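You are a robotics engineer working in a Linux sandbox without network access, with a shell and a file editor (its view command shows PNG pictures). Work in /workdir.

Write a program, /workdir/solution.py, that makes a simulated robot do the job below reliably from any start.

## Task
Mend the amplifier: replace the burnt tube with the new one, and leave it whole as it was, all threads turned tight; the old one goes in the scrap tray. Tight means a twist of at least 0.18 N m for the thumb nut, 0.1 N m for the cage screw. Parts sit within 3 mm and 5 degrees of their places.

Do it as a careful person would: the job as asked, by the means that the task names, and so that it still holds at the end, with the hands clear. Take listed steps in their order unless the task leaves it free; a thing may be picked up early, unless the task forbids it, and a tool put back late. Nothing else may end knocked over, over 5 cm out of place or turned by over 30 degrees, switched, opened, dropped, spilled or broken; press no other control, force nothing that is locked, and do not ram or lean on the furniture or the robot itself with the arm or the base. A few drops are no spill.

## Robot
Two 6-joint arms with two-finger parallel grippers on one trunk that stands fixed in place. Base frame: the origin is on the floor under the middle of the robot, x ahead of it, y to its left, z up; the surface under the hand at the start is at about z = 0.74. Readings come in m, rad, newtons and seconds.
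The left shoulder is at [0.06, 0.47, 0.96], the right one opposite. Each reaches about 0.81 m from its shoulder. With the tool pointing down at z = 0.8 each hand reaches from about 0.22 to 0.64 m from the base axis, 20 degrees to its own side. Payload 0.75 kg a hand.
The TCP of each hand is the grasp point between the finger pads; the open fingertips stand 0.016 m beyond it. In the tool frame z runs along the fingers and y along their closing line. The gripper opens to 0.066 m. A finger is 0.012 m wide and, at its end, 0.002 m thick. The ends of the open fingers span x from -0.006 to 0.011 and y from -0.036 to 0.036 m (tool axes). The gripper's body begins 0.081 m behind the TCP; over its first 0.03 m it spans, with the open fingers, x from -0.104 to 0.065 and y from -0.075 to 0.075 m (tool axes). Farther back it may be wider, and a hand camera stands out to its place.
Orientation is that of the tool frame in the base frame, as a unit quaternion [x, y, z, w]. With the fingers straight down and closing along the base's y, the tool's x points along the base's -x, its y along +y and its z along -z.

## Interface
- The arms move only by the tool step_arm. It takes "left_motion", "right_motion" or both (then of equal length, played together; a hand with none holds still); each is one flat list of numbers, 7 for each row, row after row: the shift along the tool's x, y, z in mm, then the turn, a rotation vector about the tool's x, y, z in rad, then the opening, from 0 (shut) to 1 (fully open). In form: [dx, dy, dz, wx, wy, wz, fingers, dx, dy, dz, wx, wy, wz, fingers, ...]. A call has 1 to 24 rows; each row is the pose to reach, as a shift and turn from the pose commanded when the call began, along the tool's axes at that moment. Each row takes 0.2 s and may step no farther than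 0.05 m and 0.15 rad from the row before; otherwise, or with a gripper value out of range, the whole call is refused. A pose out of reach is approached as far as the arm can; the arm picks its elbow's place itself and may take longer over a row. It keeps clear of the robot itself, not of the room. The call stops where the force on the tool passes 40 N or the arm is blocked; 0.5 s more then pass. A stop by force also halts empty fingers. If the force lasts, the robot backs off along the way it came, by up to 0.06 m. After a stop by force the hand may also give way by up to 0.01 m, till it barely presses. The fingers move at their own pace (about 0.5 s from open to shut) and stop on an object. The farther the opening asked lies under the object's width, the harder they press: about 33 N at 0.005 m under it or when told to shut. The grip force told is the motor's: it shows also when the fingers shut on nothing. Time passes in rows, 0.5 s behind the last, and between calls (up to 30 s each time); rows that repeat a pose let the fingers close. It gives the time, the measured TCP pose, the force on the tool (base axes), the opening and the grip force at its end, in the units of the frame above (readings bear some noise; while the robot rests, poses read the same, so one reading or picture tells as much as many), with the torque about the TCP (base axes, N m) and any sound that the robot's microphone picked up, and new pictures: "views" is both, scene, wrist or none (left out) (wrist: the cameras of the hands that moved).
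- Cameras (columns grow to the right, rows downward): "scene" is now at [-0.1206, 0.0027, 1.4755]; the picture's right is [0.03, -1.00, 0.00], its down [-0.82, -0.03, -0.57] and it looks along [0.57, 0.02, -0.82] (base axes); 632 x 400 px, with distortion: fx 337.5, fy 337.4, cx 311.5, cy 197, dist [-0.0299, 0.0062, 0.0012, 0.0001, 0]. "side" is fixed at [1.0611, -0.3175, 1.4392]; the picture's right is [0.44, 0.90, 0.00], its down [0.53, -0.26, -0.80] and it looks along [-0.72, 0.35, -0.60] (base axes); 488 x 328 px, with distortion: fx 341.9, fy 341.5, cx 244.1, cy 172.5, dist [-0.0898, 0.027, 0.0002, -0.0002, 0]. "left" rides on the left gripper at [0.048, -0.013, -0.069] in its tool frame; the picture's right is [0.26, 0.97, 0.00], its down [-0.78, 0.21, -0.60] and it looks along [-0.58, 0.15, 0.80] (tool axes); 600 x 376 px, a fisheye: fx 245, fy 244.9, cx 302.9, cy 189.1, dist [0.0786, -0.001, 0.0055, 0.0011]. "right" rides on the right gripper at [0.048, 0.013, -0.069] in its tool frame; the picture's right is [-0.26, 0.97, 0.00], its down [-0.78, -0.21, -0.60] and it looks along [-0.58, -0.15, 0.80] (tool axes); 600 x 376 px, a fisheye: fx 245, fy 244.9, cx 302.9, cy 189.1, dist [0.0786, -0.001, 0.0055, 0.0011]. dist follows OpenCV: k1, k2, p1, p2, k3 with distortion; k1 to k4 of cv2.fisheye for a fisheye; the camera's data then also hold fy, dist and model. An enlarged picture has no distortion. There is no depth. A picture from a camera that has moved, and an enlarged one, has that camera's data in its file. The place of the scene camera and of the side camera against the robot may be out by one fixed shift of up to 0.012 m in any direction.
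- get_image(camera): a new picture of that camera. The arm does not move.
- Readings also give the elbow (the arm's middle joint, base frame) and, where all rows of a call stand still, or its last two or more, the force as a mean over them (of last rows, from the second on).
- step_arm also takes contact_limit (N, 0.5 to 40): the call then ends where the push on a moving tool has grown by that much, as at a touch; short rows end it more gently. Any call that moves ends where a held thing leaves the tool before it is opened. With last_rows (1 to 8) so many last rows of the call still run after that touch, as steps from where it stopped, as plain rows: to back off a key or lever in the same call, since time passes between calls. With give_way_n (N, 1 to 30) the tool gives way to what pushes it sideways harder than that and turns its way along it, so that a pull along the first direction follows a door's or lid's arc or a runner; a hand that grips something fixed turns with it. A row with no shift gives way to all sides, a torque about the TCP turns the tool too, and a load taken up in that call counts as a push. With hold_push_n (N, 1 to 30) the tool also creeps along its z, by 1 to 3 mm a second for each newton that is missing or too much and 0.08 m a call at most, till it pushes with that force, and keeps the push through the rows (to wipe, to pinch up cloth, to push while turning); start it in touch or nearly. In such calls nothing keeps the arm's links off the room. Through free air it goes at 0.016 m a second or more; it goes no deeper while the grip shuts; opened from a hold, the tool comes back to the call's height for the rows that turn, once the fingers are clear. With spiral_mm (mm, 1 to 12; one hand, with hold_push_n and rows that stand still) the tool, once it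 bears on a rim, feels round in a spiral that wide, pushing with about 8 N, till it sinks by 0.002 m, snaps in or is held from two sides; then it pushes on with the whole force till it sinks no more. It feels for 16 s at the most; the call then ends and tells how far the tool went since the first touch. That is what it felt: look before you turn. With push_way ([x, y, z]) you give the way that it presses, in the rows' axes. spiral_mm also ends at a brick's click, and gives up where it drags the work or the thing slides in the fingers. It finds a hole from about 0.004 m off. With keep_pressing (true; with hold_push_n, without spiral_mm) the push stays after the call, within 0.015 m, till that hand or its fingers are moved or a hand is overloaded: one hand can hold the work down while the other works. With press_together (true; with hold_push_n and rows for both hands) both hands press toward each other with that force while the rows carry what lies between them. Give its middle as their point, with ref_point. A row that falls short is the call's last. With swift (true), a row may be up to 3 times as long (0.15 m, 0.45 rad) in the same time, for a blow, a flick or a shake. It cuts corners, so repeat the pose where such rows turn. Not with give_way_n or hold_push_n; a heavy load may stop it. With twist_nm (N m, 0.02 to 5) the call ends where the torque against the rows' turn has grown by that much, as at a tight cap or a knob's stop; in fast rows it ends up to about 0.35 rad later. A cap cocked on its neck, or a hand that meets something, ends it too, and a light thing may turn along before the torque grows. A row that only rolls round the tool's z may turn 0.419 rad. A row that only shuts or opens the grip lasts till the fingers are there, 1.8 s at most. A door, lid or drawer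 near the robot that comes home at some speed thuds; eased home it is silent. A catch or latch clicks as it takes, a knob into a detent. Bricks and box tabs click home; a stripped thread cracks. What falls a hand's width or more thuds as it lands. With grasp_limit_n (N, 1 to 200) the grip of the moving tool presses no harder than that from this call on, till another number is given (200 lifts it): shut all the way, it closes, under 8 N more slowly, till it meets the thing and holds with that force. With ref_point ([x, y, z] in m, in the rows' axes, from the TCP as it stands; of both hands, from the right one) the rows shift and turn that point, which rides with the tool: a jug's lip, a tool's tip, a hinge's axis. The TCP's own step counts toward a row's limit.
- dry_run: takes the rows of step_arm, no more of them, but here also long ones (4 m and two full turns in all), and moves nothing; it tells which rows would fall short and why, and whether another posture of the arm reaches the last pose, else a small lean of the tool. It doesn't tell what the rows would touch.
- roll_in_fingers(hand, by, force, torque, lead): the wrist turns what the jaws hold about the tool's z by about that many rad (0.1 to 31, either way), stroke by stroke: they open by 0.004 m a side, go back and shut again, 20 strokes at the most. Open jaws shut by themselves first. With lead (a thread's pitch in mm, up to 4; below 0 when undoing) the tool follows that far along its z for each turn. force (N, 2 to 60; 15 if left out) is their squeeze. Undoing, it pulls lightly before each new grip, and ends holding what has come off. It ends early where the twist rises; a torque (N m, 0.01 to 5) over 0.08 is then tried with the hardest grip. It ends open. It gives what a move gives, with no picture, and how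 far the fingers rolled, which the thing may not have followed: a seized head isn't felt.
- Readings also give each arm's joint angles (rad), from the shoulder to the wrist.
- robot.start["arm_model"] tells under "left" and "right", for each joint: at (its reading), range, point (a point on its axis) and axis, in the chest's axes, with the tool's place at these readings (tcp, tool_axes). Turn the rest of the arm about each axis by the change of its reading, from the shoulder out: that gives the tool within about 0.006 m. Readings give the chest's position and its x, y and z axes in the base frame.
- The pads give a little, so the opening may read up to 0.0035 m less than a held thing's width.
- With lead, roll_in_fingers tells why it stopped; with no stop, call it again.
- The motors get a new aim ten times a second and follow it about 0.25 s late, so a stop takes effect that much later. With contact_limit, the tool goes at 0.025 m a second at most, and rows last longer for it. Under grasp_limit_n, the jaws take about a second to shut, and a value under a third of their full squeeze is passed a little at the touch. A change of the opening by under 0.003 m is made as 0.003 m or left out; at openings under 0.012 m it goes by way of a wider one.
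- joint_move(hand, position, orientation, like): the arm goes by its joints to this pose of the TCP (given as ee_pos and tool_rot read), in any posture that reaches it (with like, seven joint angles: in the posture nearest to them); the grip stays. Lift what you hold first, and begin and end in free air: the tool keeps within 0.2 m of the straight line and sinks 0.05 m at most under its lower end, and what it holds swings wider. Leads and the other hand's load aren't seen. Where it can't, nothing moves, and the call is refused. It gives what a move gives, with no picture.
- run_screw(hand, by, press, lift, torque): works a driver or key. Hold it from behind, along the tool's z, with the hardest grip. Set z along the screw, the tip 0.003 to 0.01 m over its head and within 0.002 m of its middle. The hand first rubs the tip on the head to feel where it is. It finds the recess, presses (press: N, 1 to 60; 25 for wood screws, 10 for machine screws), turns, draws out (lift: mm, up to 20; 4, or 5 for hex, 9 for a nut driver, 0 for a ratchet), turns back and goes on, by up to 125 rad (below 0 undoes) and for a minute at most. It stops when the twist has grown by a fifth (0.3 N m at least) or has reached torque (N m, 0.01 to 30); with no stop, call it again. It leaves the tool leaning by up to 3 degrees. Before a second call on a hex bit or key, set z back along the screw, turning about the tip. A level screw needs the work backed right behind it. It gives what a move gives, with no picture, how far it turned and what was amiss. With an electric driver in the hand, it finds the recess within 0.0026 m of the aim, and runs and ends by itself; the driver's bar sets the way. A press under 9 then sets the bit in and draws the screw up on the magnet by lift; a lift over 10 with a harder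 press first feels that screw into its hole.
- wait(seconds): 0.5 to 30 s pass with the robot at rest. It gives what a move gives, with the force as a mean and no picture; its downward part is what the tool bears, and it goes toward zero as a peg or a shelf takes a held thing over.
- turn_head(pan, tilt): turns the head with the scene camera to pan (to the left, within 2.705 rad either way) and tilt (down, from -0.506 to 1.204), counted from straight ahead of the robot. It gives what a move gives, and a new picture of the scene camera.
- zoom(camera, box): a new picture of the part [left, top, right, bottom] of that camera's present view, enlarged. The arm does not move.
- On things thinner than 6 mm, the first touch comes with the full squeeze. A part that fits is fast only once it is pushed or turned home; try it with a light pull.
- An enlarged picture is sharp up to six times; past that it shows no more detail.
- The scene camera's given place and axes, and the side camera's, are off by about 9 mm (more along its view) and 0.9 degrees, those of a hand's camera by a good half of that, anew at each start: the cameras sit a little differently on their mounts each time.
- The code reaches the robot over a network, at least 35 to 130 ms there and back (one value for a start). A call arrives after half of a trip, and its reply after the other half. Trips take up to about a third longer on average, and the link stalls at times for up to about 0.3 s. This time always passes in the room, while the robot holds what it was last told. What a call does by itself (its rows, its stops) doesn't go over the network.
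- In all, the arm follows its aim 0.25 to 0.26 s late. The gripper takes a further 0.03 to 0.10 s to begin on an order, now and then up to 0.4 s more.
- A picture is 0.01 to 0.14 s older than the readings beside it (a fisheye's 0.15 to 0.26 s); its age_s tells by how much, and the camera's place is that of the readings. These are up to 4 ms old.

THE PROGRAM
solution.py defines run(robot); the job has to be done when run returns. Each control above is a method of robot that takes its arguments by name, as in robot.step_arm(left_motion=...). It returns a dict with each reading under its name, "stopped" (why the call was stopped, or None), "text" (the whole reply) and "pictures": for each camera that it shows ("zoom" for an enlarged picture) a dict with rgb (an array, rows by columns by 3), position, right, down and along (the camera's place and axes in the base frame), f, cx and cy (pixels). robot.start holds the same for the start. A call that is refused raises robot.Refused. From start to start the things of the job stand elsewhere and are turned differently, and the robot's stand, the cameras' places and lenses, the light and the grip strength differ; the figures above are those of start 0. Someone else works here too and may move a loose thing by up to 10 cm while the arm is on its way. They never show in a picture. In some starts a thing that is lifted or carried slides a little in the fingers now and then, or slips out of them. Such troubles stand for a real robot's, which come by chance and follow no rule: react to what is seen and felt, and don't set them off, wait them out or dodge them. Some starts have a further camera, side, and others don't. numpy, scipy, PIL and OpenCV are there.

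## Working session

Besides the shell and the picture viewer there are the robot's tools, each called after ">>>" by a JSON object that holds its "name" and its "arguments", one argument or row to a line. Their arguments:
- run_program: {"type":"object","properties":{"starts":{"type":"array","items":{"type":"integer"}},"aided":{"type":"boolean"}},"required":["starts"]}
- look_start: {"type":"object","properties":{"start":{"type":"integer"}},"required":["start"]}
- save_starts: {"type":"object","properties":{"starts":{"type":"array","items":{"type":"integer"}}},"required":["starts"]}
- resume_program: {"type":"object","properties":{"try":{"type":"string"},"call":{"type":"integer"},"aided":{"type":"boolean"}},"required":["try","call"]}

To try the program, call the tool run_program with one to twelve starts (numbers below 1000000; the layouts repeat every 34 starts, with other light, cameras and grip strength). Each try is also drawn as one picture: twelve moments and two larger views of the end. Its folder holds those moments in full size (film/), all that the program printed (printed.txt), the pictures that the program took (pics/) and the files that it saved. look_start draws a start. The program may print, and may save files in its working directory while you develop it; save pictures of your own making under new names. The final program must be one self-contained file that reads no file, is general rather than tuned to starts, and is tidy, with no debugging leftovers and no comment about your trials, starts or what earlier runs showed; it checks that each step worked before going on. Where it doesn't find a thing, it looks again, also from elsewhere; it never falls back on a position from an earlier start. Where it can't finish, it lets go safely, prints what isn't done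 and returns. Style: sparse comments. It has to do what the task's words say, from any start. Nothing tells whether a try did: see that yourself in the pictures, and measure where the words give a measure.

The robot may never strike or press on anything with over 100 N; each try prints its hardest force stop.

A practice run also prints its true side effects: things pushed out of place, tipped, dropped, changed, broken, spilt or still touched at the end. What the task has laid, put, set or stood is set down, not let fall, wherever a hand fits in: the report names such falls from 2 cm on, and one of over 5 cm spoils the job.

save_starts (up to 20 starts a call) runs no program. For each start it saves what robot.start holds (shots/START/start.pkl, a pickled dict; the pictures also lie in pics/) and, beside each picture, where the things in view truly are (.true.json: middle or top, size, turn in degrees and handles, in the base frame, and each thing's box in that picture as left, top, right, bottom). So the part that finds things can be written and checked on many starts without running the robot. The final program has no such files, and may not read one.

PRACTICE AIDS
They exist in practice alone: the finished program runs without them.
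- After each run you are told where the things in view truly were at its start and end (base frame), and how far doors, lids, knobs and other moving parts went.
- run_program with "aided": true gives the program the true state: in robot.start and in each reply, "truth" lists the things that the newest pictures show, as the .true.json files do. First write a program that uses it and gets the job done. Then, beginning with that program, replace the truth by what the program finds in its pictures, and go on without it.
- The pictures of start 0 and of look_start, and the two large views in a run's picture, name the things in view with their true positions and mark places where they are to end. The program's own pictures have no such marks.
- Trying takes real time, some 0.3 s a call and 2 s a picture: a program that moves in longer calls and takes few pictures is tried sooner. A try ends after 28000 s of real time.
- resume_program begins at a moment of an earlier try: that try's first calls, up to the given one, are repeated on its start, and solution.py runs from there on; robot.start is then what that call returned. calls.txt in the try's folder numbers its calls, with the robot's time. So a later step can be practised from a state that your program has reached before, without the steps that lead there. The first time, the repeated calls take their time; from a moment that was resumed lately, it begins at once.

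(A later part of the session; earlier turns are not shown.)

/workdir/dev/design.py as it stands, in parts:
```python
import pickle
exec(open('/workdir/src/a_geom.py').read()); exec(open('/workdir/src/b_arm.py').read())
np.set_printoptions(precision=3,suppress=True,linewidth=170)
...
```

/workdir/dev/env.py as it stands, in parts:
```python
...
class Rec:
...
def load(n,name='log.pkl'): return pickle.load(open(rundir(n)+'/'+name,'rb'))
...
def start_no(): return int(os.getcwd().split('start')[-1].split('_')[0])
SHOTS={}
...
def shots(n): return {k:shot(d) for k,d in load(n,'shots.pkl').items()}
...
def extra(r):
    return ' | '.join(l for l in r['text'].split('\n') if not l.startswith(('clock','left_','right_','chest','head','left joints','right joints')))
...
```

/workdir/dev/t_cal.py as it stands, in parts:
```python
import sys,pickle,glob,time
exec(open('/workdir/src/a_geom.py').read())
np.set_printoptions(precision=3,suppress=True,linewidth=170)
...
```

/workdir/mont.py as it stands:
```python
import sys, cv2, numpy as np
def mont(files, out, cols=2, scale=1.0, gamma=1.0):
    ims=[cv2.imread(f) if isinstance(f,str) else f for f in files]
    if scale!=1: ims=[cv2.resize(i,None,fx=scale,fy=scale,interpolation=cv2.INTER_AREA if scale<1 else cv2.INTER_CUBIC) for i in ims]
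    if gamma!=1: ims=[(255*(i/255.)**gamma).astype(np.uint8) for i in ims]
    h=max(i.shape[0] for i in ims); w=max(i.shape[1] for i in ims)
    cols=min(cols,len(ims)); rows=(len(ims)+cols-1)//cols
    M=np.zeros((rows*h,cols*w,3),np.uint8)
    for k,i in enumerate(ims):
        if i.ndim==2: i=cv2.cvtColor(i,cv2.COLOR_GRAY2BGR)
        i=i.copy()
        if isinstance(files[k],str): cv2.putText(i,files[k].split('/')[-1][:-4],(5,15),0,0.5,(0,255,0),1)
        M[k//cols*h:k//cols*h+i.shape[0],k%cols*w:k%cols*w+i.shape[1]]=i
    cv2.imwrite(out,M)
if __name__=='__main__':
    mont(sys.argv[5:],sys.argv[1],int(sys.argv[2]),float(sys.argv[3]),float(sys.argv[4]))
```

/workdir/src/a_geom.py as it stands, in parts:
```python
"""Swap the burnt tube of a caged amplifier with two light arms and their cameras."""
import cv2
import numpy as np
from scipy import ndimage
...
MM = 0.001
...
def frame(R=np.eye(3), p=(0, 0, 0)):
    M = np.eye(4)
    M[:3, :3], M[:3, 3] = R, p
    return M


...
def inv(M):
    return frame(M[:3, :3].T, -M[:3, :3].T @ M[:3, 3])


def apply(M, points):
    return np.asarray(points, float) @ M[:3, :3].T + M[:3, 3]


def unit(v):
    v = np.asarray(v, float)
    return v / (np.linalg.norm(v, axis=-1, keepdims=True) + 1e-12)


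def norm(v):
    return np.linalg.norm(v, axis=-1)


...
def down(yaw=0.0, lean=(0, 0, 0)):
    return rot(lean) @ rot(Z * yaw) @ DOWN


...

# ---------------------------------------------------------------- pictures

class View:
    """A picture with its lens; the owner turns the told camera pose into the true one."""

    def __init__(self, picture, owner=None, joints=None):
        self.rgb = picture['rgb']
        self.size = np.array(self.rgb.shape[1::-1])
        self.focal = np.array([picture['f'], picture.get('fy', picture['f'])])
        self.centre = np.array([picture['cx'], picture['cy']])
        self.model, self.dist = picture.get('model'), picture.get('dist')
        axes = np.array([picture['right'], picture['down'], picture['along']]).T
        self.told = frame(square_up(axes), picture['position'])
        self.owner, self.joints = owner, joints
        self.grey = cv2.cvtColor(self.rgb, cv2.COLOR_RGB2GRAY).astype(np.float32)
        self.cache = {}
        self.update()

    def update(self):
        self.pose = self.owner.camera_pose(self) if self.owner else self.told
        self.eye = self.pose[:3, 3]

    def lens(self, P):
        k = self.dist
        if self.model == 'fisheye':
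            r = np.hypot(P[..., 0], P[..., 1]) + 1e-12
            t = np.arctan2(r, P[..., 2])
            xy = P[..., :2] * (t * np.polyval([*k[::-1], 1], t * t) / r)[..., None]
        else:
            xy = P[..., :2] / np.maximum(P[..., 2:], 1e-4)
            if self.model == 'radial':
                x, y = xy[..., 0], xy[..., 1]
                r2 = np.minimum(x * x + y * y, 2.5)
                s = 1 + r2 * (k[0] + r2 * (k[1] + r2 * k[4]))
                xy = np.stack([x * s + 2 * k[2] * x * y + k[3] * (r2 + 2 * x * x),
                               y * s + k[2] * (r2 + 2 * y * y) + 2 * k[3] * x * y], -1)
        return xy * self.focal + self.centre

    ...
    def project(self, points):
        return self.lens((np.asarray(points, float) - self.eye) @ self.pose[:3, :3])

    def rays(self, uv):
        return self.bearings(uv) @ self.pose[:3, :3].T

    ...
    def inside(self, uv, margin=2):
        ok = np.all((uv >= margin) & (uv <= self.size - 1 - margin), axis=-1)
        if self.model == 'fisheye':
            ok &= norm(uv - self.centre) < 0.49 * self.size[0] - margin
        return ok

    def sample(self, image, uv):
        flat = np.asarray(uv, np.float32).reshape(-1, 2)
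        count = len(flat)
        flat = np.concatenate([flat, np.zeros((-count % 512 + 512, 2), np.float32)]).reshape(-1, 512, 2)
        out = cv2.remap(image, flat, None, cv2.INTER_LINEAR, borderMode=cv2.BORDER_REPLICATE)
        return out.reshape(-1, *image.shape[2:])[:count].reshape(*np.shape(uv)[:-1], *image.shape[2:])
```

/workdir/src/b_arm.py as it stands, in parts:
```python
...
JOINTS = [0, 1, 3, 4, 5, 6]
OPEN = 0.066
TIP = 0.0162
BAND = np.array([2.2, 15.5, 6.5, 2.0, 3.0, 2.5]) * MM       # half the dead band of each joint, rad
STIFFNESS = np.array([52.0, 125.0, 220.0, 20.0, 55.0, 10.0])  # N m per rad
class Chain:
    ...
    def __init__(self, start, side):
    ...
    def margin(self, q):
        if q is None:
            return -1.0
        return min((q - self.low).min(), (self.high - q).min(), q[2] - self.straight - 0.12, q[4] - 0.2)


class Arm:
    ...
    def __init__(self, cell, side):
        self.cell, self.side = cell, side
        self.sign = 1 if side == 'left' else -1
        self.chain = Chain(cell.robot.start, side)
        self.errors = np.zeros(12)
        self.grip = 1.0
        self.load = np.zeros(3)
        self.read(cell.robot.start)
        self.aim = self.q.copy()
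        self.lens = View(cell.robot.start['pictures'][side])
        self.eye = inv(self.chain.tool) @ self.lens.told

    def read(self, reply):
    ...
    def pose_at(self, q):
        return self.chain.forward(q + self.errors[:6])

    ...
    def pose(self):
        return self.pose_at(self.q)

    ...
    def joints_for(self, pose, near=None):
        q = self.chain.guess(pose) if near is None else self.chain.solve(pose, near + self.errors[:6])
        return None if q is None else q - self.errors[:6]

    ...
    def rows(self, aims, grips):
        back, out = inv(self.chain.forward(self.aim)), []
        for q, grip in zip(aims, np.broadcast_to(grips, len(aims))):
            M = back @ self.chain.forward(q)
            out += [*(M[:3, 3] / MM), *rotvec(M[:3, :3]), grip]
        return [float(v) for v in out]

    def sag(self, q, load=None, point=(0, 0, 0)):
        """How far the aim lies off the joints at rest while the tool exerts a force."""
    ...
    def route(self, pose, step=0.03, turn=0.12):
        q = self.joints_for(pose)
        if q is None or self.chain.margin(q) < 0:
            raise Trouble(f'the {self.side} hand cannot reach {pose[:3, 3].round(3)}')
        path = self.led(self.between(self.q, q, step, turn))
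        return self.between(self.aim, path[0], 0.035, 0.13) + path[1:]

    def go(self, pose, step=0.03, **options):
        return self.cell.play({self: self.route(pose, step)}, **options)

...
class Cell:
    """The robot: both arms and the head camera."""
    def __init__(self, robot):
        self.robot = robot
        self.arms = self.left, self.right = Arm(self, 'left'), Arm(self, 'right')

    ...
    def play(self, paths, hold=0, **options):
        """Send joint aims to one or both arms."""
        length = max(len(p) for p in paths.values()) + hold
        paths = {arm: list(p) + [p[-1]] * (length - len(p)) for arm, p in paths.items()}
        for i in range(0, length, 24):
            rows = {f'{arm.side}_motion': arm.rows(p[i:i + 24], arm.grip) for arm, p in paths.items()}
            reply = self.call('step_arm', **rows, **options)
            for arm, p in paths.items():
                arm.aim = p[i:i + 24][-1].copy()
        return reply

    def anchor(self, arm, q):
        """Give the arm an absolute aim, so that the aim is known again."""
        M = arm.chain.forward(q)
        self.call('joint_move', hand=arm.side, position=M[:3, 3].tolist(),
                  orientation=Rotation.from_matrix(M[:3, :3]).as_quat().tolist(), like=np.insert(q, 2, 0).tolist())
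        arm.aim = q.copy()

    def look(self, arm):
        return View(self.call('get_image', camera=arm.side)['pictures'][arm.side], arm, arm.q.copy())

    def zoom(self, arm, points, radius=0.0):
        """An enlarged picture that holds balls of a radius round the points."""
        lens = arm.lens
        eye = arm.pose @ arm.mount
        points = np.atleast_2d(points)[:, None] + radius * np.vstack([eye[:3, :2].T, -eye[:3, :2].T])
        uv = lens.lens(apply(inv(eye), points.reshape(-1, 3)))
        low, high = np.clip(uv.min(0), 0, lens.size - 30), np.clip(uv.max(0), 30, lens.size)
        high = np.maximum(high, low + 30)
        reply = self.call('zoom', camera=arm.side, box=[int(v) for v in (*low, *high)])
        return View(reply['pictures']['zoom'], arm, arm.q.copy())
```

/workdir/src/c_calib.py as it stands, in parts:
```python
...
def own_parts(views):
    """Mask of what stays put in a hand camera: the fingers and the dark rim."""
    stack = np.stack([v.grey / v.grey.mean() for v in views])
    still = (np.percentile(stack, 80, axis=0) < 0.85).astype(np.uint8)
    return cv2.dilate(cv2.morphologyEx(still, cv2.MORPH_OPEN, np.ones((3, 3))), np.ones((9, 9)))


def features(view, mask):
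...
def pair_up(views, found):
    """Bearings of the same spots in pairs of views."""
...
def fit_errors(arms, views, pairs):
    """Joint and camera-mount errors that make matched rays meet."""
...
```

```bash
cd /workdir; python - <<'E'
import re
p='src/a_geom.py'; s=open(p).read()
s=s.replace('''    def __init__(self, picture, owner=None, joints=None):''','''    def __init__(self, picture, owner=None):''')
s=s.replace('''        self.owner, self.joints = owner, joints
''','''        self.owner = owner
        if owner:
            self.joints, self.opening = owner.q.copy(), owner.width
''')
s=s.replace('''        self.eye = self.pose[:3, 3]

''','''        self.eye = self.pose[:3, 3]
        self.tool = self.owner.pose_at(self.joints) if self.owner else None

    def hides(self, points):
        """Which points the camera's own fingers stand in front of."""
        if self.tool is None:
            return np.zeros(len(points), bool)
        eye, points = apply(inv(self.tool), self.eye), apply(inv(self.tool), points)
        way = points - eye
        share = np.minimum(np.linspace(0.03, 0.16, 44) / norm(way)[:, None], 0.99)
        return in_fingers(eye + way[:, None] * share[..., None], self.opening).any(1)

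''',1)
s=s.replace('''# ---------------------------------------------------------------- pictures
''','''# ---------------------------------------------------------------- the hand's shape

OPEN = 0.066
TIP = 0.0162


def finger_section(z, opening):
    """The bounds in x and |y| of a wedge-shaped finger at a tool z."""
    up = TIP - z
    return (-0.0019 - 0.42 * up, 0.0082 + 0.25 * up + 0.3 * np.maximum(up - 0.05, 0),
            opening / 2 + 0.08 * up, opening / 2 + 0.002 + 0.48 * up)


def in_fingers(points, opening, margin=0.6 * MM):
    x, y, z = np.moveaxis(points, -1, 0)
    back, front, inner, outer = finger_section(z, opening)
    return ((z < TIP + margin) & (x > back - margin) & (x < front + margin)
            & (np.abs(y) > inner - margin) & (np.abs(y) < outer + margin))


# ---------------------------------------------------------------- pictures
''')
open(p,'w').write(s)
p='src/b_arm.py'; s=open(p).read()
s=s.replace('''OPEN = 0.066
TIP = 0.0162
''','')
s=s.replace("['pictures'][arm.side], arm, arm.q.copy())","['pictures'][arm.side], arm)").replace("['zoom'], arm, arm.q.copy())","['zoom'], arm)")
s=s.replace('''            for arm, p in paths.items():
                arm.aim = p[i:i + 24][-1].copy()
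        return reply
''','''            self.cut = reply['stopped'] or ('out of reach' if 'out of reach' in reply['text'] else None)
            for arm, p in paths.items():
                arm.aim = arm.q.copy() if self.cut else p[i:i + 24][-1].copy()
                arm.adrift |= bool(self.cut)
            if self.cut:
                break
        return reply
''')
s=s.replace('''        arm.aim = q.copy()

    def look''','''        arm.aim, arm.adrift = q.copy(), False

    def look''')
s=s.replace('''        self.aim = self.q.copy()
        self.lens''','''        self.aim, self.adrift = self.q.copy(), True
        self.lens''')
s=s.replace('''        self.robot = robot
        self.arms''','''        self.robot, self.reply, self.cut = robot, robot.start, None
        self.arms''')
open(p,'w').write(s)
E
cat >> dev/env.py <<'E'
def pack(v):
    return dict(rgb=v.rgb,focal=v.focal,centre=v.centre,model=v.model,dist=v.dist,pose=v.pose.copy(),tool=v.tool,opening=getattr(v,'opening',0.066),side=getattr(v.owner,'side',None))
def shot(d):
    p=dict(rgb=d['rgb'],f=d['focal'][0],fy=d['focal'][1],cx=d['centre'][0],cy=d['centre'][1],model=d['model'],dist=d['dist'],right=d['pose'][:3,0],down=d['pose'][:3,1],along=d['pose'][:3,2],position=d['pose'][:3,3])
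    v=View(p); v.tool=d['tool']; v.opening=d.get('opening',0.066); v.side=d.get('side'); return v
def keep(name,v):
    SHOTS[name]=pack(v); return v
def runs(n): return sorted(_g.glob(f'/workdir/runs/{n:03d}_*'),key=lambda d:int(d.split('start')[-1]))
def shots_in(d): return {k:shot(x) for k,x in pickle.load(open(d+'/shots.pkl','rb')).items()}
def draw(v,shape,pose,px=400,margin=1.5,gamma=0.7,label='',old=None):
    P=apply(pose,shape(apply(inv(pose),v.eye))[:,:3]); uv=v.project(P); hid=v.hides(P)
    c=(uv.min(0)+uv.max(0))/2; r=max((uv.max(0)-uv.min(0)).max()/2*margin,12); s=px/(2*r)
    xs=c[0]-r+np.arange(px)/s; ys=c[1]-r+np.arange(px)/s
    o=cv2.remap(v.rgb[...,::-1].copy(),np.stack(np.meshgrid(xs,ys),-1).astype(np.float32),None,cv2.INTER_CUBIC); o=(255*(o/255.)**gamma).astype(np.uint8)
    for q,h in zip((uv-c+r)*s,hid): cv2.circle(o,(int(q[0]*16),int(q[1]*16)),18,(255,0,255) if h else (0,255,0),-1,cv2.LINE_AA,4)
    cv2.putText(o,label,(3,13),0,0.45,(0,255,255),1); return o
E
cat > solution.py <<'E'
exec(open('/workdir/dev/env.py').read())
def run(robot):
    rb=Rec(robot); cell=Cell(rb); L,R=cell.arms
    try:
        for a in cell.arms: cell.anchor(a,a.q+a.sag(a.q))
        views=[]
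        def both(k1,k2):
            paths={}
            for a,(x,y,z,yaw,lx,ly) in zip(cell.arms,(k1,k2)):
                s=a.sign; paths[a]=a.route(frame(down(s*yaw,[s*lx,ly,0]),[x,s*y,z]))
            r=cell.play(paths,hold=3)
            if cell.cut: print('cut',k1,extra(r))
            return [cell.look(a) for a in cell.arms]
        for k in range(14): views+=both(CALIBRATION_POSES[k],CALIBRATION_POSES[(k+7)%14])
        masks={a:own_parts([v for v in views if v.owner is a]) for a in cell.arms}
        pairs=pair_up(views,[features(v,masks[v.owner]) for v in views])
        good,sd=fit_errors(cell.arms,views,pairs)
        print(good.sum(),len(good),L.errors,R.errors,sd)
        pickle.dump([L.errors,R.errors],open('cal.pkl','wb'))
        for i,v in enumerate(views): keep(f'c{i}',v)
        for i,(x,y,yaw) in enumerate([(0.44,0.42,-2.2),(0.44,0.24,-1.2),(0.27,0.20,-0.6),(0.27,0.40,0.4)]):
            R_=down(yaw); lean=R_[:,1]*0.3
            k=(x,y,1.04,yaw,lean[0],lean[1])
            for v in both(k,k): keep(f's{i}{v.owner.side[0]}',v)
        print(cell.reply['clock'])
        M=frame(down(0),[0.32,-0.2,1.0]); R.go(M)
        for y in (0.05,-0.1,-0.33):
          for yaw in (0,1.57,3.0,-1.57):
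            o=[]
            for lean in (0,0.3):
              for x in (0.22,0.24,0.26,0.28,0.30,0.32):
                q=R.joints_for(frame(down(yaw,[0,lean,0]),[x,y,0.765]))
                if q is None or R.chain.margin(q)<0: o.append('-'); continue
                if start_no()!=36: continue
                hi=R.joints_for(frame(down(yaw,[0,lean,0]),[x,y,0.9]))
                r=rb.dry_run(right_motion=R.rows([hi if hi is not None else q,q],1.0)); t=extra(r)
                o.append('B' if 'body' in t else 'x' if 'short' in t else '.')
              o.append(' ')
            if start_no()==36: print(y,yaw,''.join(o),t[:150])
    finally: pickle.dump(SHOTS,open('shots.pkl','wb'))
E
```

```text
(no output)
```

>>> {"name": "run_program", "arguments": {
  "starts": [36,37,38,39,41,43,45,48,49,55,61,65]
}}

```text
start 36: the program ran to its end; ended at 100 s after 194 calls; force stops 0; side effects: none; picture: runs/024_start36/film.png
truly, at the start (base frame, m): tube retainer bar middle [0.409, 0.034, 0.879], turned -90.0 degrees; tube cage middle [0.409, 0.01, 0.873], turned -90.0 degrees; rectifier tube middle [0.409, -0.056, 0.838], turned -90.0 degrees; tube middle [0.409, -0.002, 0.842], turned -90.0 degrees; tube middle [0.358, -0.345, 0.755], turned 163.0 degrees; thumb nut middle [0.409, 0.034, 0.893], turned -90.0 degrees; cage screw middle [0.409, 0.118, 0.916], turned -90.0 degrees; burnt tube middle [0.409, 0.07, 0.842], turned -90.0 degrees; scrap top [0.49, -0.359, 0.744], turned -90.0 degrees; tube power amplifier middle [0.445, 0.01, 0.829], turned -90.0 degrees; cross screwdriver middle [0.551, -0.192, 0.755], turned 0.0 degrees; scrap tray middle [0.49, -0.359, 0.756], turned -90.0 degrees
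truly, at the end (base frame, m): tube retainer bar middle [0.409, 0.034, 0.879], turned -90.0 degrees; tube cage middle [0.409, 0.01, 0.873], turned -90.0 degrees; rectifier tube middle [0.409, -0.056, 0.838], turned -90.0 degrees; tube middle [0.409, -0.002, 0.842], turned -90.0 degrees; tube middle [0.358, -0.345, 0.755], turned 163.0 degrees; thumb nut middle [0.409, 0.034, 0.893], turned -90.0 degrees; cage screw middle [0.409, 0.118, 0.916], turned -90.0 degrees; burnt tube middle [0.409, 0.07, 0.842], turned -90.0 degrees; scrap top [0.49, -0.359, 0.744], turned -90.0 degrees; tube power amplifier middle [0.445, 0.01, 0.829], turned -90.0 degrees; cross screwdriver middle [0.551, -0.192, 0.755], turned 0.0 degrees; scrap tray middle [0.49, -0.359, 0.756], turned -90.0 degrees
21354 29128 [ 0.0169  0.0099 -0.0084 -0.0116 -0.0289  0.0392  0.0053 -0.0062 -0.      0.0031 -0.004  -0.0042] [-0.004   0.0045  0.0016 -0.0259  0.0167 -0.0038  0.0035  0.0012  0.0007 -0.0027  0.0119  0.0084] [0.0008 0.001  0.0012 0.0002 0.0008 0.0079 0.0005 0.0003 0.0003 0.0006 0.0047 0.0063 0.0006 0.001  0.0012 0.0003 0.0008 0.0079 0.0005 0.0004 0.0003 0.0007 0.0047 0.0063]
87.4
0.05 0 ...... ....--  every row is in reach
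0.05 1.57 BB.... B...--  every row is in reach
0.05 3.0 ...... ....--  every row is in reach
0.05 -1.57 BB.... B...--  every row is in reach
-0.1 0 ...... ......  every row is in reach
-0.1 1.57 B..... B.....  every row is in reach
-0.1 3.0 ...... ......  every row is in reach
-0.1 -1.57 B..... B.....  every row is in reach
-0.33 0 ...... ......  every row is in reach
-0.33 1.57 B..... B.....  every row is in reach
-0.33 3.0 ...... ......  every row is in reach
-0.33 -1.57 B..... ......  every row is in reach

start 37: the program ran to its end; ended at 92 s after 59 calls; force stops 0; side effects: none; picture: runs/024_start37/film.png
truly, at the start (base frame, m): tube retainer bar middle [0.359, 0.084, 0.879], turned -90.0 degrees; tube cage middle [0.359, 0.06, 0.873], turned -90.0 degrees; rectifier tube middle [0.359, -0.006, 0.838], turned -90.0 degrees; tube middle [0.359, 0.048, 0.842], turned -90.0 degrees; tube middle [0.235, -0.061, 0.755], turned 88.0 degrees; thumb nut middle [0.359, 0.084, 0.893], turned -90.0 degrees; cage screw middle [0.359, 0.168, 0.916], turned -90.0 degrees; cage screw middle [0.359, -0.048, 0.916], turned -90.0 degrees; burnt tube middle [0.359, 0.12, 0.842], turned -90.0 degrees; scrap top [0.466, -0.286, 0.744], turned -62.0 degrees; tube power amplifier middle [0.395, 0.06, 0.829], turned -90.0 degrees; cross screwdriver middle [0.506, -0.144, 0.755], turned -7.0 degrees; leaflet middle [0.655, 0.138, 0.873], turned -90.0 degrees; scrap tray middle [0.466, -0.286, 0.756], turned -62.0 degrees
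truly, at the end (base frame, m): tube retainer bar middle [0.359, 0.084, 0.879], turned -90.0 degrees; tube cage middle [0.359, 0.06, 0.873], turned -90.0 degrees; rectifier tube middle [0.359, -0.006, 0.838], turned -90.0 degrees; tube middle [0.359, 0.048, 0.842], turned -90.0 degrees; tube middle [0.235, -0.061, 0.755], turned 88.0 degrees; thumb nut middle [0.359, 0.084, 0.893], turned -90.0 degrees; cage screw middle [0.359, 0.168, 0.916], turned -90.0 degrees; cage screw middle [0.359, -0.048, 0.916], turned -90.0 degrees; burnt tube middle [0.359, 0.12, 0.842], turned -90.0 degrees; scrap top [0.466, -0.286, 0.744], turned -62.0 degrees; scrap tray middle [0.466, -0.286, 0.756], turned -62.0 degrees; cross screwdriver middle [0.506, -0.144, 0.755], turned -7.0 degrees; tube power amplifier middle [0.395, 0.06, 0.829], turned -90.0 degrees
17343 25190 [ 0.0061  0.0036 -0.0074  0.0035  0.0097 -0.0166 -0.0012 -0.0057 -0.0119 -0.0023 -0.      0.0007] [ 0.0222  0.0022  0.0022 -0.0807  0.0126  0.0379  0.0002  0.0006 -0.0002 -0.0033 -0.0096 -0.0057] [0.0009 0.001  0.0012 0.0002 0.0008 0.0079 0.0005 0.0003 0.0003 0.0006 0.0047 0.0063 0.0008 0.0012 0.0014 0.0003 0.0009 0.0079 0.0005 0.0004 0.0003 0.0007 0.0047 0.0063]
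89.4

start 38: the program ran to its end; ended at 95 s after 59 calls; force stops 0; side effects: none; picture: runs/024_start38/film.png
truly, at the start (base frame, m): tube retainer bar middle [0.336, 0.172, 0.879], turned -45.0 degrees; tube cage middle [0.353, 0.155, 0.873], turned -45.0 degrees; rectifier tube middle [0.4, 0.108, 0.838], turned -45.0 degrees; tube middle [0.361, 0.146, 0.842], turned -45.0 degrees; tube middle [0.339, 0.005, 0.755], turned 88.0 degrees; thumb nut middle [0.336, 0.172, 0.893], turned -45.0 degrees; cage screw middle [0.276, 0.231, 0.916], turned -45.0 degrees; burnt tube middle [0.31, 0.197, 0.842], turned -45.0 degrees; scrap top [0.609, -0.059, 0.744], turned -55.0 degrees; tube power amplifier middle [0.378, 0.18, 0.829], turned -45.0 degrees; cross screwdriver middle [0.525, 0.034, 0.755], turned 48.0 degrees; leaflet middle [0.655, 0.282, 0.873], turned -35.0 degrees; scrap tray middle [0.609, -0.059, 0.756], turned -55.0 degrees
truly, at the end (base frame, m): tube retainer bar middle [0.336, 0.172, 0.879], turned -45.0 degrees; tube cage middle [0.353, 0.155, 0.873], turned -45.0 degrees; rectifier tube middle [0.4, 0.108, 0.838], turned -45.0 degrees; tube middle [0.361, 0.146, 0.842], turned -45.0 degrees; tube middle [0.339, 0.005, 0.755], turned 88.0 degrees; thumb nut middle [0.336, 0.172, 0.893], turned -45.0 degrees; cage screw middle [0.276, 0.231, 0.916], turned -45.0 degrees; burnt tube middle [0.31, 0.197, 0.842], turned -45.0 degrees; scrap top [0.609, -0.059, 0.744], turned -55.0 degrees; tube power amplifier middle [0.378, 0.18, 0.829], turned -45.0 degrees; cross screwdriver middle [0.525, 0.034, 0.755], turned 48.0 degrees; scrap tray middle [0.609, -0.059, 0.756], turned -55.0 degrees
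12612 20376 [-0.013   0.0012  0.0002  0.0388  0.0264 -0.018   0.0004  0.0002  0.0094 -0.0068  0.0034  0.0035] [-0.0039  0.0034  0.0028  0.02   -0.0029  0.0171  0.0011  0.0051 -0.0062 -0.0014  0.0026  0.0019] [0.0014 0.0018 0.002  0.0005 0.0011 0.0079 0.0005 0.0004 0.0004 0.0008 0.0048 0.0063 0.0007 0.0014 0.0017 0.0003 0.001  0.0079 0.0006 0.0006 0.0004 0.0008 0.0047 0.0063]
92.0

start 39: the program ran to its end; ended at 93 s after 59 calls; force stops 0; side effects: none; picture: runs/024_start39/film.png
truly, at the start (base frame, m): tube retainer bar middle [0.359, 0.084, 0.879], turned -90.0 degrees; tube cage middle [0.359, 0.06, 0.873], turned -90.0 degrees; rectifier tube middle [0.359, -0.006, 0.838], turned -90.0 degrees; tube middle [0.359, 0.048, 0.842], turned -90.0 degrees; tube middle [0.297, -0.267, 0.758], turned -8.0 degrees; thumb nut middle [0.359, 0.084, 0.893], turned -90.0 degrees; cage screw middle [0.359, 0.168, 0.916], turned -90.0 degrees; cage screw middle [0.359, -0.048, 0.916], turned -90.0 degrees; burnt tube middle [0.359, 0.12, 0.842], turned -90.0 degrees; scrap top [0.44, -0.265, 0.744], turned -108.0 degrees; tube power amplifier middle [0.395, 0.06, 0.829], turned -90.0 degrees; cross screwdriver middle [0.453, -0.147, 0.755], turned -3.0 degrees; scrap tray middle [0.44, -0.265, 0.756], turned -108.0 degrees; leaflet middle [0.658, 0.179, 0.873], turned -104.0 degrees
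truly, at the end (base frame, m): tube retainer bar middle [0.359, 0.084, 0.879], turned -90.0 degrees; tube cage middle [0.359, 0.06, 0.873], turned -90.0 degrees; rectifier tube middle [0.359, -0.006, 0.838], turned -90.0 degrees; tube middle [0.359, 0.048, 0.842], turned -90.0 degrees; tube middle [0.297, -0.267, 0.758], turned -8.0 degrees; thumb nut middle [0.359, 0.084, 0.893], turned -90.0 degrees; cage screw middle [0.359, 0.168, 0.916], turned -90.0 degrees; cage screw middle [0.359, -0.048, 0.916], turned -90.0 degrees; burnt tube middle [0.359, 0.12, 0.842], turned -90.0 degrees; scrap top [0.44, -0.265, 0.744], turned -108.0 degrees; cross screwdriver middle [0.453, -0.147, 0.755], turned -3.0 degrees; scrap tray middle [0.44, -0.265, 0.756], turned -108.0 degrees; tube power amplifier middle [0.395, 0.06, 0.829], turned -90.0 degrees
10557 16997 [-0.0418  0.003  -0.005   0.0711  0.012   0.0055 -0.0008 -0.0001  0.0013 -0.009   0.0106  0.0078] [-0.0271 -0.0023 -0.0023  0.0935 -0.0217 -0.0039  0.0013  0.001   0.0125 -0.0062  0.0004 -0.    ] [0.0021 0.0014 0.0015 0.0003 0.0011 0.0079 0.0005 0.0004 0.0003 0.0007 0.0048 0.0063 0.0015 0.0018 0.0018 0.0005 0.0011 0.0079 0.0005 0.0004 0.0004 0.0008 0.0047 0.0063]
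90.2

start 41: the program ran to its end; ended at 90 s after 58 calls; force stops 0; side effects: none; picture: runs/024_start41/film.png
truly, at the start (base frame, m): tube retainer bar middle [0.359, -0.016, 0.879], turned -90.0 degrees; tube cage middle [0.359, -0.04, 0.873], turned -90.0 degrees; rectifier tube middle [0.359, -0.106, 0.838], turned -90.0 degrees; tube middle [0.359, -0.052, 0.842], turned -90.0 degrees; tube middle [0.321, -0.457, 0.755], turned -41.0 degrees; thumb nut middle [0.359, -0.016, 0.893], turned -90.0 degrees; cage screw middle [0.359, 0.068, 0.916], turned -90.0 degrees; cage screw middle [0.359, -0.148, 0.916], turned -90.0 degrees; burnt tube middle [0.359, 0.02, 0.842], turned -90.0 degrees; scrap top [0.48, -0.35, 0.744], turned -93.0 degrees; tube power amplifier middle [0.395, -0.04, 0.829], turned -90.0 degrees; cross screwdriver middle [0.453, -0.246, 0.755], turned 8.0 degrees; scrap tray middle [0.48, -0.35, 0.756], turned -93.0 degrees; leaflet middle [0.633, 0.056, 0.873], turned -92.0 degrees
truly, at the end (base frame, m): tube retainer bar middle [0.359, -0.016, 0.879], turned -90.0 degrees; tube cage middle [0.359, -0.04, 0.873], turned -90.0 degrees; rectifier tube middle [0.359, -0.106, 0.838], turned -90.0 degrees; tube middle [0.359, -0.052, 0.842], turned -90.0 degrees; tube middle [0.321, -0.457, 0.755], turned -41.0 degrees; thumb nut middle [0.359, -0.016, 0.893], turned -90.0 degrees; cage screw middle [0.359, 0.068, 0.916], turned -90.0 degrees; burnt tube middle [0.359, 0.02, 0.842], turned -90.0 degrees; scrap top [0.48, -0.35, 0.744], turned -93.0 degrees; tube power amplifier middle [0.395, -0.04, 0.829], turned -90.0 degrees; cross screwdriver middle [0.453, -0.246, 0.755], turned 8.0 degrees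; scrap tray middle [0.48, -0.35, 0.756], turned -93.0 degrees; leaflet middle [0.633, 0.056, 0.873], turned -92.0 degrees
17130 25043 [-0.0156 -0.0052  0.0049  0.0569 -0.0299 -0.0146  0.0015 -0.0015 -0.0035 -0.0089 -0.0025 -0.0016] [ 0.0324  0.0107 -0.0103 -0.1047 -0.0031 -0.0137  0.0028 -0.0035 -0.0045 -0.0048  0.0011 -0.0002] [0.0009 0.0011 0.0013 0.0002 0.0009 0.0079 0.0005 0.0003 0.0003 0.0006 0.0047 0.0063 0.0009 0.0012 0.0013 0.0003 0.0009 0.0079 0.0005 0.0004 0.0003 0.0008 0.0047 0.0063]
87.5

start 43: the program ran to its end; ended at 92 s after 59 calls; force stops 0; side effects: none; picture: runs/024_start43/film.png
truly, at the start (base frame, m): tube retainer bar middle [0.409, 0.034, 0.879], turned -90.0 degrees; tube cage middle [0.409, 0.01, 0.873], turned -90.0 degrees; rectifier tube middle [0.409, -0.056, 0.838], turned -90.0 degrees; tube middle [0.409, -0.002, 0.842], turned -90.0 degrees; tube middle [0.227, -0.098, 0.755], turned -34.0 degrees; thumb nut middle [0.409, 0.034, 0.893], turned -90.0 degrees; cage screw middle [0.409, 0.118, 0.916], turned -90.0 degrees; cage screw middle [0.409, -0.098, 0.916], turned -90.0 degrees; burnt tube middle [0.409, 0.07, 0.842], turned -90.0 degrees; scrap top [0.537, -0.37, 0.744], turned -99.0 degrees; tube power amplifier middle [0.445, 0.01, 0.829], turned -90.0 degrees; cross screwdriver middle [0.506, -0.21, 0.755], turned 29.0 degrees; scrap tray middle [0.537, -0.37, 0.756], turned -99.0 degrees
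truly, at the end (base frame, m): tube retainer bar middle [0.409, 0.034, 0.879], turned -90.0 degrees; tube cage middle [0.409, 0.01, 0.873], turned -90.0 degrees; rectifier tube middle [0.409, -0.056, 0.838], turned -90.0 degrees; tube middle [0.409, -0.002, 0.842], turned -90.0 degrees; tube middle [0.227, -0.098, 0.755], turned -34.0 degrees; thumb nut middle [0.409, 0.034, 0.893], turned -90.0 degrees; cage screw middle [0.409, 0.118, 0.916], turned -90.0 degrees; burnt tube middle [0.409, 0.07, 0.842], turned -90.0 degrees; scrap top [0.537, -0.37, 0.744], turned -99.0 degrees; cross screwdriver middle [0.506, -0.21, 0.755], turned 29.0 degrees; tube power amplifier middle [0.445, 0.01, 0.829], turned -90.0 degrees; scrap tray middle [0.537, -0.37, 0.756], turned -99.0 degrees
24061 31456 [-0.0048 -0.0033  0.0025  0.0137 -0.0131 -0.025  -0.0007 -0.0037  0.0023 -0.0048  0.0025  0.0028] [-0.0245 -0.0028 -0.0003  0.0592  0.0052  0.0265 -0.0022  0.0023 -0.002  -0.0027 -0.0031 -0.002 ] [0.0006 0.001  0.0012 0.0003 0.0008 0.0079 0.0005 0.0003 0.0003 0.0006 0.0047 0.0063 0.0007 0.001  0.0012 0.0002 0.0008 0.0079 0.0005 0.0003 0.0003 0.0006 0.0047 0.0063]
89.4

start 45: the program ran to its end; ended at 90 s after 58 calls; force stops 0; side effects: none; picture: runs/024_start45/film.png
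truly, at the start (base frame, m): tube retainer bar middle [0.409, -0.016, 0.879], turned -90.0 degrees; tube cage middle [0.409, -0.04, 0.873], turned -90.0 degrees; rectifier tube middle [0.409, -0.106, 0.838], turned -90.0 degrees; tube middle [0.409, -0.052, 0.842], turned -90.0 degrees; tube middle [0.284, -0.078, 0.755], turned 104.0 degrees; thumb nut middle [0.409, -0.016, 0.893], turned -90.0 degrees; cage screw middle [0.409, 0.068, 0.916], turned -90.0 degrees; cage screw middle [0.409, -0.148, 0.916], turned -90.0 degrees; burnt tube middle [0.409, 0.02, 0.842], turned -90.0 degrees; scrap top [0.414, -0.411, 0.744], turned -58.0 degrees; cross screwdriver middle [0.46, -0.255, 0.755], turned 0.0 degrees; scrap tray middle [0.414, -0.411, 0.756], turned -58.0 degrees; tube power amplifier middle [0.445, -0.04, 0.829], turned -90.0 degrees
truly, at the end (base frame, m): tube retainer bar middle [0.409, -0.016, 0.879], turned -90.0 degrees; tube cage middle [0.409, -0.04, 0.873], turned -90.0 degrees; rectifier tube middle [0.409, -0.106, 0.838], turned -90.0 degrees; tube middle [0.409, -0.052, 0.842], turned -90.0 degrees; tube middle [0.284, -0.078, 0.755], turned 104.0 degrees; thumb nut middle [0.409, -0.016, 0.893], turned -90.0 degrees; cage screw middle [0.409, -0.148, 0.916], turned -90.0 degrees; burnt tube middle [0.409, 0.02, 0.842], turned -90.0 degrees; scrap top [0.414, -0.411, 0.744], turned -58.0 degrees; cross screwdriver middle [0.46, -0.255, 0.755], turned 0.0 degrees; tube power amplifier middle [0.445, -0.04, 0.829], turned -90.0 degrees; scrap tray middle [0.414, -0.411, 0.756], turned -58.0 degrees
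18922 26293 [-0.0013  0.0014 -0.0005 -0.0044  0.0057 -0.0403  0.0002  0.0039 -0.0001 -0.0023  0.0014  0.0025] [ 0.0004 -0.0069  0.0099  0.0066 -0.0143 -0.0637  0.0059  0.0037 -0.0014 -0.0024  0.0022 -0.0011] [0.0008 0.0012 0.0014 0.0003 0.001  0.0079 0.0005 0.0004 0.0003 0.0007 0.0047 0.0063 0.0007 0.0011 0.0014 0.0002 0.0009 0.0079 0.0005 0.0004 0.0003 0.0007 0.0047 0.0063]
87.6

start 48: the program ran to its end; ended at 90 s after 59 calls; force stops 0; side effects: none; picture: runs/024_start48/film.png
truly, at the start (base frame, m): tube retainer bar middle [0.459, 0.084, 0.879], turned -90.0 degrees; tube cage middle [0.459, 0.06, 0.873], turned -90.0 degrees; rectifier tube middle [0.459, -0.006, 0.838], turned -90.0 degrees; tube middle [0.459, 0.048, 0.842], turned -90.0 degrees; tube middle [0.388, -0.091, 0.755], turned 53.0 degrees; thumb nut middle [0.459, 0.084, 0.893], turned -90.0 degrees; cage screw middle [0.459, 0.168, 0.916], turned -90.0 degrees; cage screw middle [0.459, -0.048, 0.916], turned -90.0 degrees; burnt tube middle [0.459, 0.12, 0.842], turned -90.0 degrees; scrap top [0.576, -0.272, 0.744], turned -108.0 degrees; tube power amplifier middle [0.495, 0.06, 0.829], turned -90.0 degrees; cross screwdriver middle [0.529, -0.148, 0.755], turned 0.0 degrees; leaflet middle [0.714, 0.128, 0.873], turned -93.0 degrees
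truly, at the end (base frame, m): tube retainer bar middle [0.459, 0.084, 0.879], turned -90.0 degrees; tube cage middle [0.459, 0.06, 0.873], turned -90.0 degrees; rectifier tube middle [0.459, -0.006, 0.838], turned -90.0 degrees; tube middle [0.459, 0.048, 0.842], turned -90.0 degrees; tube middle [0.388, -0.091, 0.755], turned 53.0 degrees; thumb nut middle [0.459, 0.084, 0.893], turned -90.0 degrees; burnt tube middle [0.459, 0.12, 0.842], turned -90.0 degrees; scrap top [0.576, -0.272, 0.744], turned -108.0 degrees; cross screwdriver middle [0.529, -0.148, 0.755], turned 0.0 degrees; scrap tray middle [0.576, -0.272, 0.756], turned -108.0 degrees; tube power amplifier middle [0.495, 0.06, 0.829], turned -90.0 degrees
11542 18658 [ 0.0233  0.0108 -0.0031 -0.0915  0.0203  0.1228  0.0023 -0.0011  0.0008 -0.0029  0.0071  0.0012] [ 0.0336  0.0004  0.0029 -0.0623 -0.0025  0.0028 -0.0011 -0.0023  0.0052  0.0027 -0.0011 -0.0009] [0.0013 0.0015 0.0016 0.0003 0.0011 0.0079 0.0006 0.0004 0.0004 0.0008 0.0047 0.0063 0.0013 0.0016 0.0019 0.0004 0.0012 0.0079 0.0005 0.0005 0.0004 0.0009 0.0047 0.0063]
87.7

start 49: the program ran to its end; ended at 92 s after 59 calls; force stops 0; side effects: none; picture: runs/024_start49/film.png
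truly, at the start (base frame, m): tube retainer bar middle [0.459, 0.134, 0.879], turned -90.0 degrees; tube cage middle [0.459, 0.11, 0.873], turned -90.0 degrees; rectifier tube middle [0.459, 0.044, 0.838], turned -90.0 degrees; tube middle [0.459, 0.098, 0.842], turned -90.0 degrees; tube middle [0.34, -0.2, 0.789], turned -90.0 degrees; thumb nut middle [0.459, 0.134, 0.893], turned -90.0 degrees; cage screw middle [0.459, 0.218, 0.916], turned -90.0 degrees; cage screw middle [0.459, 0.002, 0.916], turned -90.0 degrees; burnt tube middle [0.459, 0.17, 0.842], turned -90.0 degrees; scrap top [0.525, -0.256, 0.744], turned -147.0 degrees; tube power amplifier middle [0.495, 0.11, 0.829], turned -90.0 degrees; cross screwdriver middle [0.516, -0.078, 0.755], turned -6.0 degrees; scrap tray middle [0.525, -0.256, 0.756], turned -147.0 degrees
truly, at the end (base frame, m): tube retainer bar middle [0.459, 0.134, 0.879], turned -90.0 degrees; tube cage middle [0.459, 0.11, 0.873], turned -90.0 degrees; rectifier tube middle [0.459, 0.044, 0.838], turned -90.0 degrees; tube middle [0.459, 0.098, 0.842], turned -90.0 degrees; tube middle [0.34, -0.2, 0.789], turned -90.0 degrees; thumb nut middle [0.459, 0.134, 0.893], turned -90.0 degrees; burnt tube middle [0.459, 0.17, 0.842], turned -90.0 degrees; scrap top [0.525, -0.256, 0.744], turned -147.0 degrees; scrap tray middle [0.525, -0.256, 0.756], turned -147.0 degrees; cross screwdriver middle [0.516, -0.078, 0.755], turned -6.0 degrees; tube power amplifier middle [0.495, 0.11, 0.829], turned -90.0 degrees
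15666 22860 [ 0.0159 -0.     -0.0002 -0.0446  0.0141 -0.0291  0.0003 -0.0014  0.0189 -0.0031  0.0026  0.0031] [ 0.0087 -0.0035  0.0064 -0.0211  0.0035  0.0647 -0.004  -0.0044  0.007  -0.0033  0.002   0.004 ] [0.0009 0.0013 0.0016 0.0003 0.0011 0.0079 0.0005 0.0004 0.0004 0.0007 0.0047 0.0063 0.0009 0.0011 0.0013 0.0003 0.0008 0.0079 0.0005 0.0003 0.0003 0.0006 0.0047 0.0063]
89.5

start 55: the program ran to its end; ended at 93 s after 59 calls; force stops 0; side effects: none; picture: runs/024_start55/film.png
truly, at the start (base frame, m): tube retainer bar middle [0.359, 0.084, 0.879], turned -90.0 degrees; tube cage middle [0.359, 0.06, 0.873], turned -90.0 degrees; rectifier tube middle [0.359, -0.006, 0.838], turned -90.0 degrees; tube middle [0.359, 0.048, 0.842], turned -90.0 degrees; tube middle [0.298, -0.224, 0.758], turned -5.0 degrees; thumb nut middle [0.359, 0.084, 0.893], turned -90.0 degrees; cage screw middle [0.359, 0.168, 0.916], turned -90.0 degrees; cage screw middle [0.359, -0.048, 0.916], turned -90.0 degrees; burnt tube middle [0.359, 0.12, 0.842], turned -90.0 degrees; scrap top [0.416, -0.297, 0.744], turned -94.0 degrees; tube power amplifier middle [0.395, 0.06, 0.829], turned -90.0 degrees; cross screwdriver middle [0.471, -0.171, 0.755], turned 18.0 degrees; scrap tray middle [0.416, -0.297, 0.756], turned -94.0 degrees
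truly, at the end (base frame, m): tube retainer bar middle [0.359, 0.084, 0.879], turned -90.0 degrees; tube cage middle [0.359, 0.06, 0.873], turned -90.0 degrees; rectifier tube middle [0.359, -0.006, 0.838], turned -90.0 degrees; tube middle [0.359, 0.048, 0.842], turned -90.0 degrees; tube middle [0.298, -0.224, 0.758], turned -5.0 degrees; thumb nut middle [0.359, 0.084, 0.893], turned -90.0 degrees; cage screw middle [0.359, 0.168, 0.916], turned -90.0 degrees; cage screw middle [0.359, -0.048, 0.916], turned -90.0 degrees; burnt tube middle [0.359, 0.12, 0.842], turned -90.0 degrees; scrap top [0.416, -0.297, 0.744], turned -94.0 degrees; cross screwdriver middle [0.471, -0.171, 0.755], turned 18.0 degrees; scrap tray middle [0.416, -0.297, 0.756], turned -94.0 degrees; tube power amplifier middle [0.395, 0.06, 0.829], turned -90.0 degrees
21189 29687 [ 0.002  -0.0015  0.0033  0.0189 -0.0289 -0.0322  0.0088  0.0059  0.0107 -0.0081  0.0001  0.    ] [ 0.012   0.009  -0.0068 -0.0571  0.0098  0.0325  0.0007 -0.0029 -0.0055 -0.0085  0.0063  0.0056] [0.0008 0.0011 0.0013 0.0002 0.0008 0.0079 0.0004 0.0003 0.0003 0.0006 0.0047 0.0063 0.0007 0.001  0.0012 0.0003 0.0008 0.0079 0.0005 0.0004 0.0003 0.0007 0.0047 0.0063]
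90.7

start 61: the program ran to its end; ended at 94 s after 59 calls; force stops 0; side effects: none; picture: runs/024_start61/film.png
truly, at the start (base frame, m): tube retainer bar middle [0.359, 0.084, 0.879], turned -90.0 degrees; tube cage middle [0.359, 0.06, 0.873], turned -90.0 degrees; rectifier tube middle [0.359, -0.006, 0.838], turned -90.0 degrees; tube middle [0.359, 0.048, 0.842], turned -90.0 degrees; tube middle [0.226, -0.018, 0.755], turned 40.0 degrees; thumb nut middle [0.359, 0.084, 0.893], turned -90.0 degrees; cage screw middle [0.359, 0.168, 0.916], turned -90.0 degrees; cage screw middle [0.359, -0.048, 0.916], turned -90.0 degrees; burnt tube middle [0.359, 0.12, 0.842], turned -90.0 degrees; scrap top [0.405, -0.283, 0.744], turned 161.0 degrees; tube power amplifier middle [0.395, 0.06, 0.829], turned -90.0 degrees; cross screwdriver middle [0.419, -0.137, 0.755], turned 8.0 degrees; scrap tray middle [0.405, -0.283, 0.756], turned 161.0 degrees; leaflet middle [0.681, -0.017, 0.873], turned -80.0 degrees
truly, at the end (base frame, m): tube retainer bar middle [0.359, 0.084, 0.879], turned -90.0 degrees; tube cage middle [0.359, 0.06, 0.873], turned -90.0 degrees; rectifier tube middle [0.359, -0.006, 0.838], turned -90.0 degrees; tube middle [0.359, 0.048, 0.842], turned -90.0 degrees; tube middle [0.226, -0.018, 0.755], turned 40.0 degrees; thumb nut middle [0.359, 0.084, 0.893], turned -90.0 degrees; cage screw middle [0.359, 0.168, 0.916], turned -90.0 degrees; cage screw middle [0.359, -0.048, 0.916], turned -90.0 degrees; burnt tube middle [0.359, 0.12, 0.842], turned -90.0 degrees; scrap top [0.405, -0.283, 0.744], turned 161.0 degrees; cross screwdriver middle [0.419, -0.137, 0.755], turned 8.0 degrees; scrap tray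 middle [0.405, -0.283, 0.756], turned 161.0 degrees; tube power amplifier middle [0.395, 0.06, 0.829], turned -90.0 degrees; leaflet middle [0.681, -0.017, 0.873], turned -80.0 degrees
21309 29913 [ 0.0286  0.0049 -0.0087 -0.0156 -0.0339  0.0234  0.0001  0.0012  0.0098  0.0029 -0.0099 -0.0077] [ 0.0064 -0.0035  0.0147 -0.073   0.0338 -0.0007  0.008  -0.0025  0.0002 -0.0009  0.0021  0.0007] [0.0007 0.0011 0.0013 0.0003 0.0009 0.0079 0.0004 0.0003 0.0003 0.0006 0.0047 0.0063 0.0007 0.001  0.0012 0.0002 0.0008 0.0079 0.0005 0.0004 0.0003 0.0006 0.0047 0.0063]
91.6

start 65: the program ran to its end; ended at 91 s after 59 calls; force stops 0; side effects: none; picture: runs/024_start65/film.png
truly, at the start (base frame, m): tube retainer bar middle [0.336, 0.172, 0.879], turned -45.0 degrees; tube cage middle [0.353, 0.155, 0.873], turned -45.0 degrees; rectifier tube middle [0.4, 0.108, 0.838], turned -45.0 degrees; tube middle [0.361, 0.146, 0.842], turned -45.0 degrees; tube middle [0.385, -0.03, 0.755], turned -86.0 degrees; thumb nut middle [0.336, 0.172, 0.893], turned -45.0 degrees; cage screw middle [0.276, 0.231, 0.916], turned -45.0 degrees; cage screw middle [0.429, 0.078, 0.916], turned -45.0 degrees; burnt tube middle [0.31, 0.197, 0.842], turned -45.0 degrees; scrap top [0.613, -0.096, 0.744], turned 130.0 degrees; tube power amplifier middle [0.378, 0.18, 0.829], turned -45.0 degrees; cross screwdriver middle [0.562, 0.045, 0.755], turned 43.0 degrees
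truly, at the end (base frame, m): tube retainer bar middle [0.336, 0.172, 0.879], turned -45.0 degrees; tube cage middle [0.353, 0.155, 0.873], turned -45.0 degrees; rectifier tube middle [0.4, 0.108, 0.838], turned -45.0 degrees; tube middle [0.361, 0.146, 0.842], turned -45.0 degrees; tube middle [0.385, -0.03, 0.755], turned -86.0 degrees; thumb nut middle [0.336, 0.172, 0.893], turned -45.0 degrees; cage screw middle [0.276, 0.231, 0.916], turned -45.0 degrees; cage screw middle [0.429, 0.078, 0.916], turned -45.0 degrees; burnt tube middle [0.31, 0.197, 0.842], turned -45.0 degrees; scrap top [0.613, -0.096, 0.744], turned 130.0 degrees; tube power amplifier middle [0.378, 0.18, 0.829], turned -45.0 degrees; leaflet middle [0.588, 0.344, 0.873], turned -41.0 degrees; scrap tray middle [0.613, -0.096, 0.756], turned 130.0 degrees; cross screwdriver middle [0.562, 0.045, 0.755], turned 43.0 degrees
12470 19733 [ 0.0052  0.0031  0.0064 -0.0142  0.0116  0.0493  0.0058  0.0063 -0.0112 -0.0079 -0.0021 -0.0038] [-0.0247  0.0034  0.0013  0.0683  0.0194  0.0047  0.001  -0.0003  0.0038 -0.0062 -0.002  -0.0015] [0.0013 0.0016 0.0017 0.0004 0.001  0.0079 0.0005 0.0004 0.0004 0.0008 0.0047 0.0063 0.0007 0.0014 0.0017 0.0003 0.001  0.0079 0.0006 0.0005 0.0004 0.0007 0.0047 0.0063]
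88.3
```

```bash
cd /workdir; for d in runs/024_*; do n=${d##*start}; cp $d/cal.pkl dev/cal/$n.pkl; done
cat > src/e_find.py <<'E'


# ---------------------------------------------------------------- maps of level planes

class Plan:
    """A square grid over a part of the table; rows run along x."""

    def __init__(self, xs, ys, pitch):
        self.origin, self.pitch = np.array([xs[0], ys[0]]), pitch
        self.xy = np.stack(np.meshgrid(np.arange(*xs, pitch), np.arange(*ys, pitch), indexing='ij'), -1)

    def points(self, z):
        return np.dstack([self.xy, np.full(self.xy.shape[:2], z)])

    def paint(self, view, z, farthest=0.6):
        """The log colours that a view gives the plane at a height; NaN where it shows nothing."""
        points = self.points(z)
        uv, way = view.project(points), view.eye - points
        shown = view.inside(uv, 4) & (norm(way) < farthest) & (unit(way)[..., 2] > 0.45) & (view.sample(view.fingers, uv) == 0)
        colours = np.log(view.sample(view.rgb, uv).astype(np.float32) + 14)
        return np.where(shown[..., None], colours, np.float32('nan'))

    def at(self, image, points):
        index = (np.asarray(points)[..., :2] - self.origin) / self.pitch
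        return ndimage.map_coordinates(image, np.moveaxis(index, -1, 0), order=1, mode='nearest')


def middle(stack, share=0.5):
    """A quantile over the first axis that leaves out NaN."""
    count = np.isfinite(stack).sum(0)
    return np.take_along_axis(np.sort(stack, 0), (share * np.maximum(count - 1, 0) + 0.5).astype(int)[None], 0)[0]
E
python - <<'E'
p='/workdir/src/a_geom.py'; s=open(p).read()
s=s.replace('''    def lens(self, P):''','''    @cached_property
    def fingers(self):
        """A mask of the pixels that show the camera's own fingers."""
        width, height = self.size
        if self.tool is None:
            return np.zeros((height, width), np.uint8)
        uv = np.stack(np.meshgrid(np.arange(3, width, 6), np.arange(3, height, 6)), -1)
        mask = self.hides(self.eye + self.rays(uv).reshape(-1, 3)).reshape(uv.shape[:2]).astype(np.uint8)
        return cv2.resize(cv2.dilate(mask, np.ones((3, 3))), (width, height), interpolation=cv2.INTER_NEAREST)

    def lens(self, P):''')
s=s.replace('''import cv2
''','''from functools import cached_property

import cv2
''',1)
open(p,'w').write(s)
E
cat > /tmp/a.py <<'E'
exec(open('/workdir/dev/env.py').read())
ims=[]
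for d in runs(24)[2:4]:
    S=shots_in(d); V=[v for k,v in S.items() if k[0]=='c']
    t=time.time(); P=Plan((0.15,0.7),(-0.35,0.45),0.002)
    st_=np.stack([P.paint(v,0.923,0.45) for v in V]); m=middle(st_); print(time.time()-t)
    show=lambda m:(255*(np.nan_to_num(np.exp(m)-14).clip(0,255)/255)**0.7).astype(np.uint8)[::-1,::-1,::-1]
    ims.append(cv2.resize(show(m),None,fx=1.5,fy=1.5))
    P=Plan((0.1,0.72),(-0.62,0.66),0.002)
    m=middle(np.stack([P.paint(v,0.745) for k,v in S.items() if k[0]=='s'])); ims.append(show(m))
v=V[3]; o=v.rgb[...,::-1].copy(); o[v.fingers>0,1]+=60; ims.append(o)
v=V[4]; o=v.rgb[...,::-1].copy(); o[v.fingers>0,1]+=60; ims.append(o)
mont(ims,'v/a.png',2)
E
rm -f v/a.png; python /tmp/a.py
```

```text
0.7635927200317383
0.6586244106292725
```

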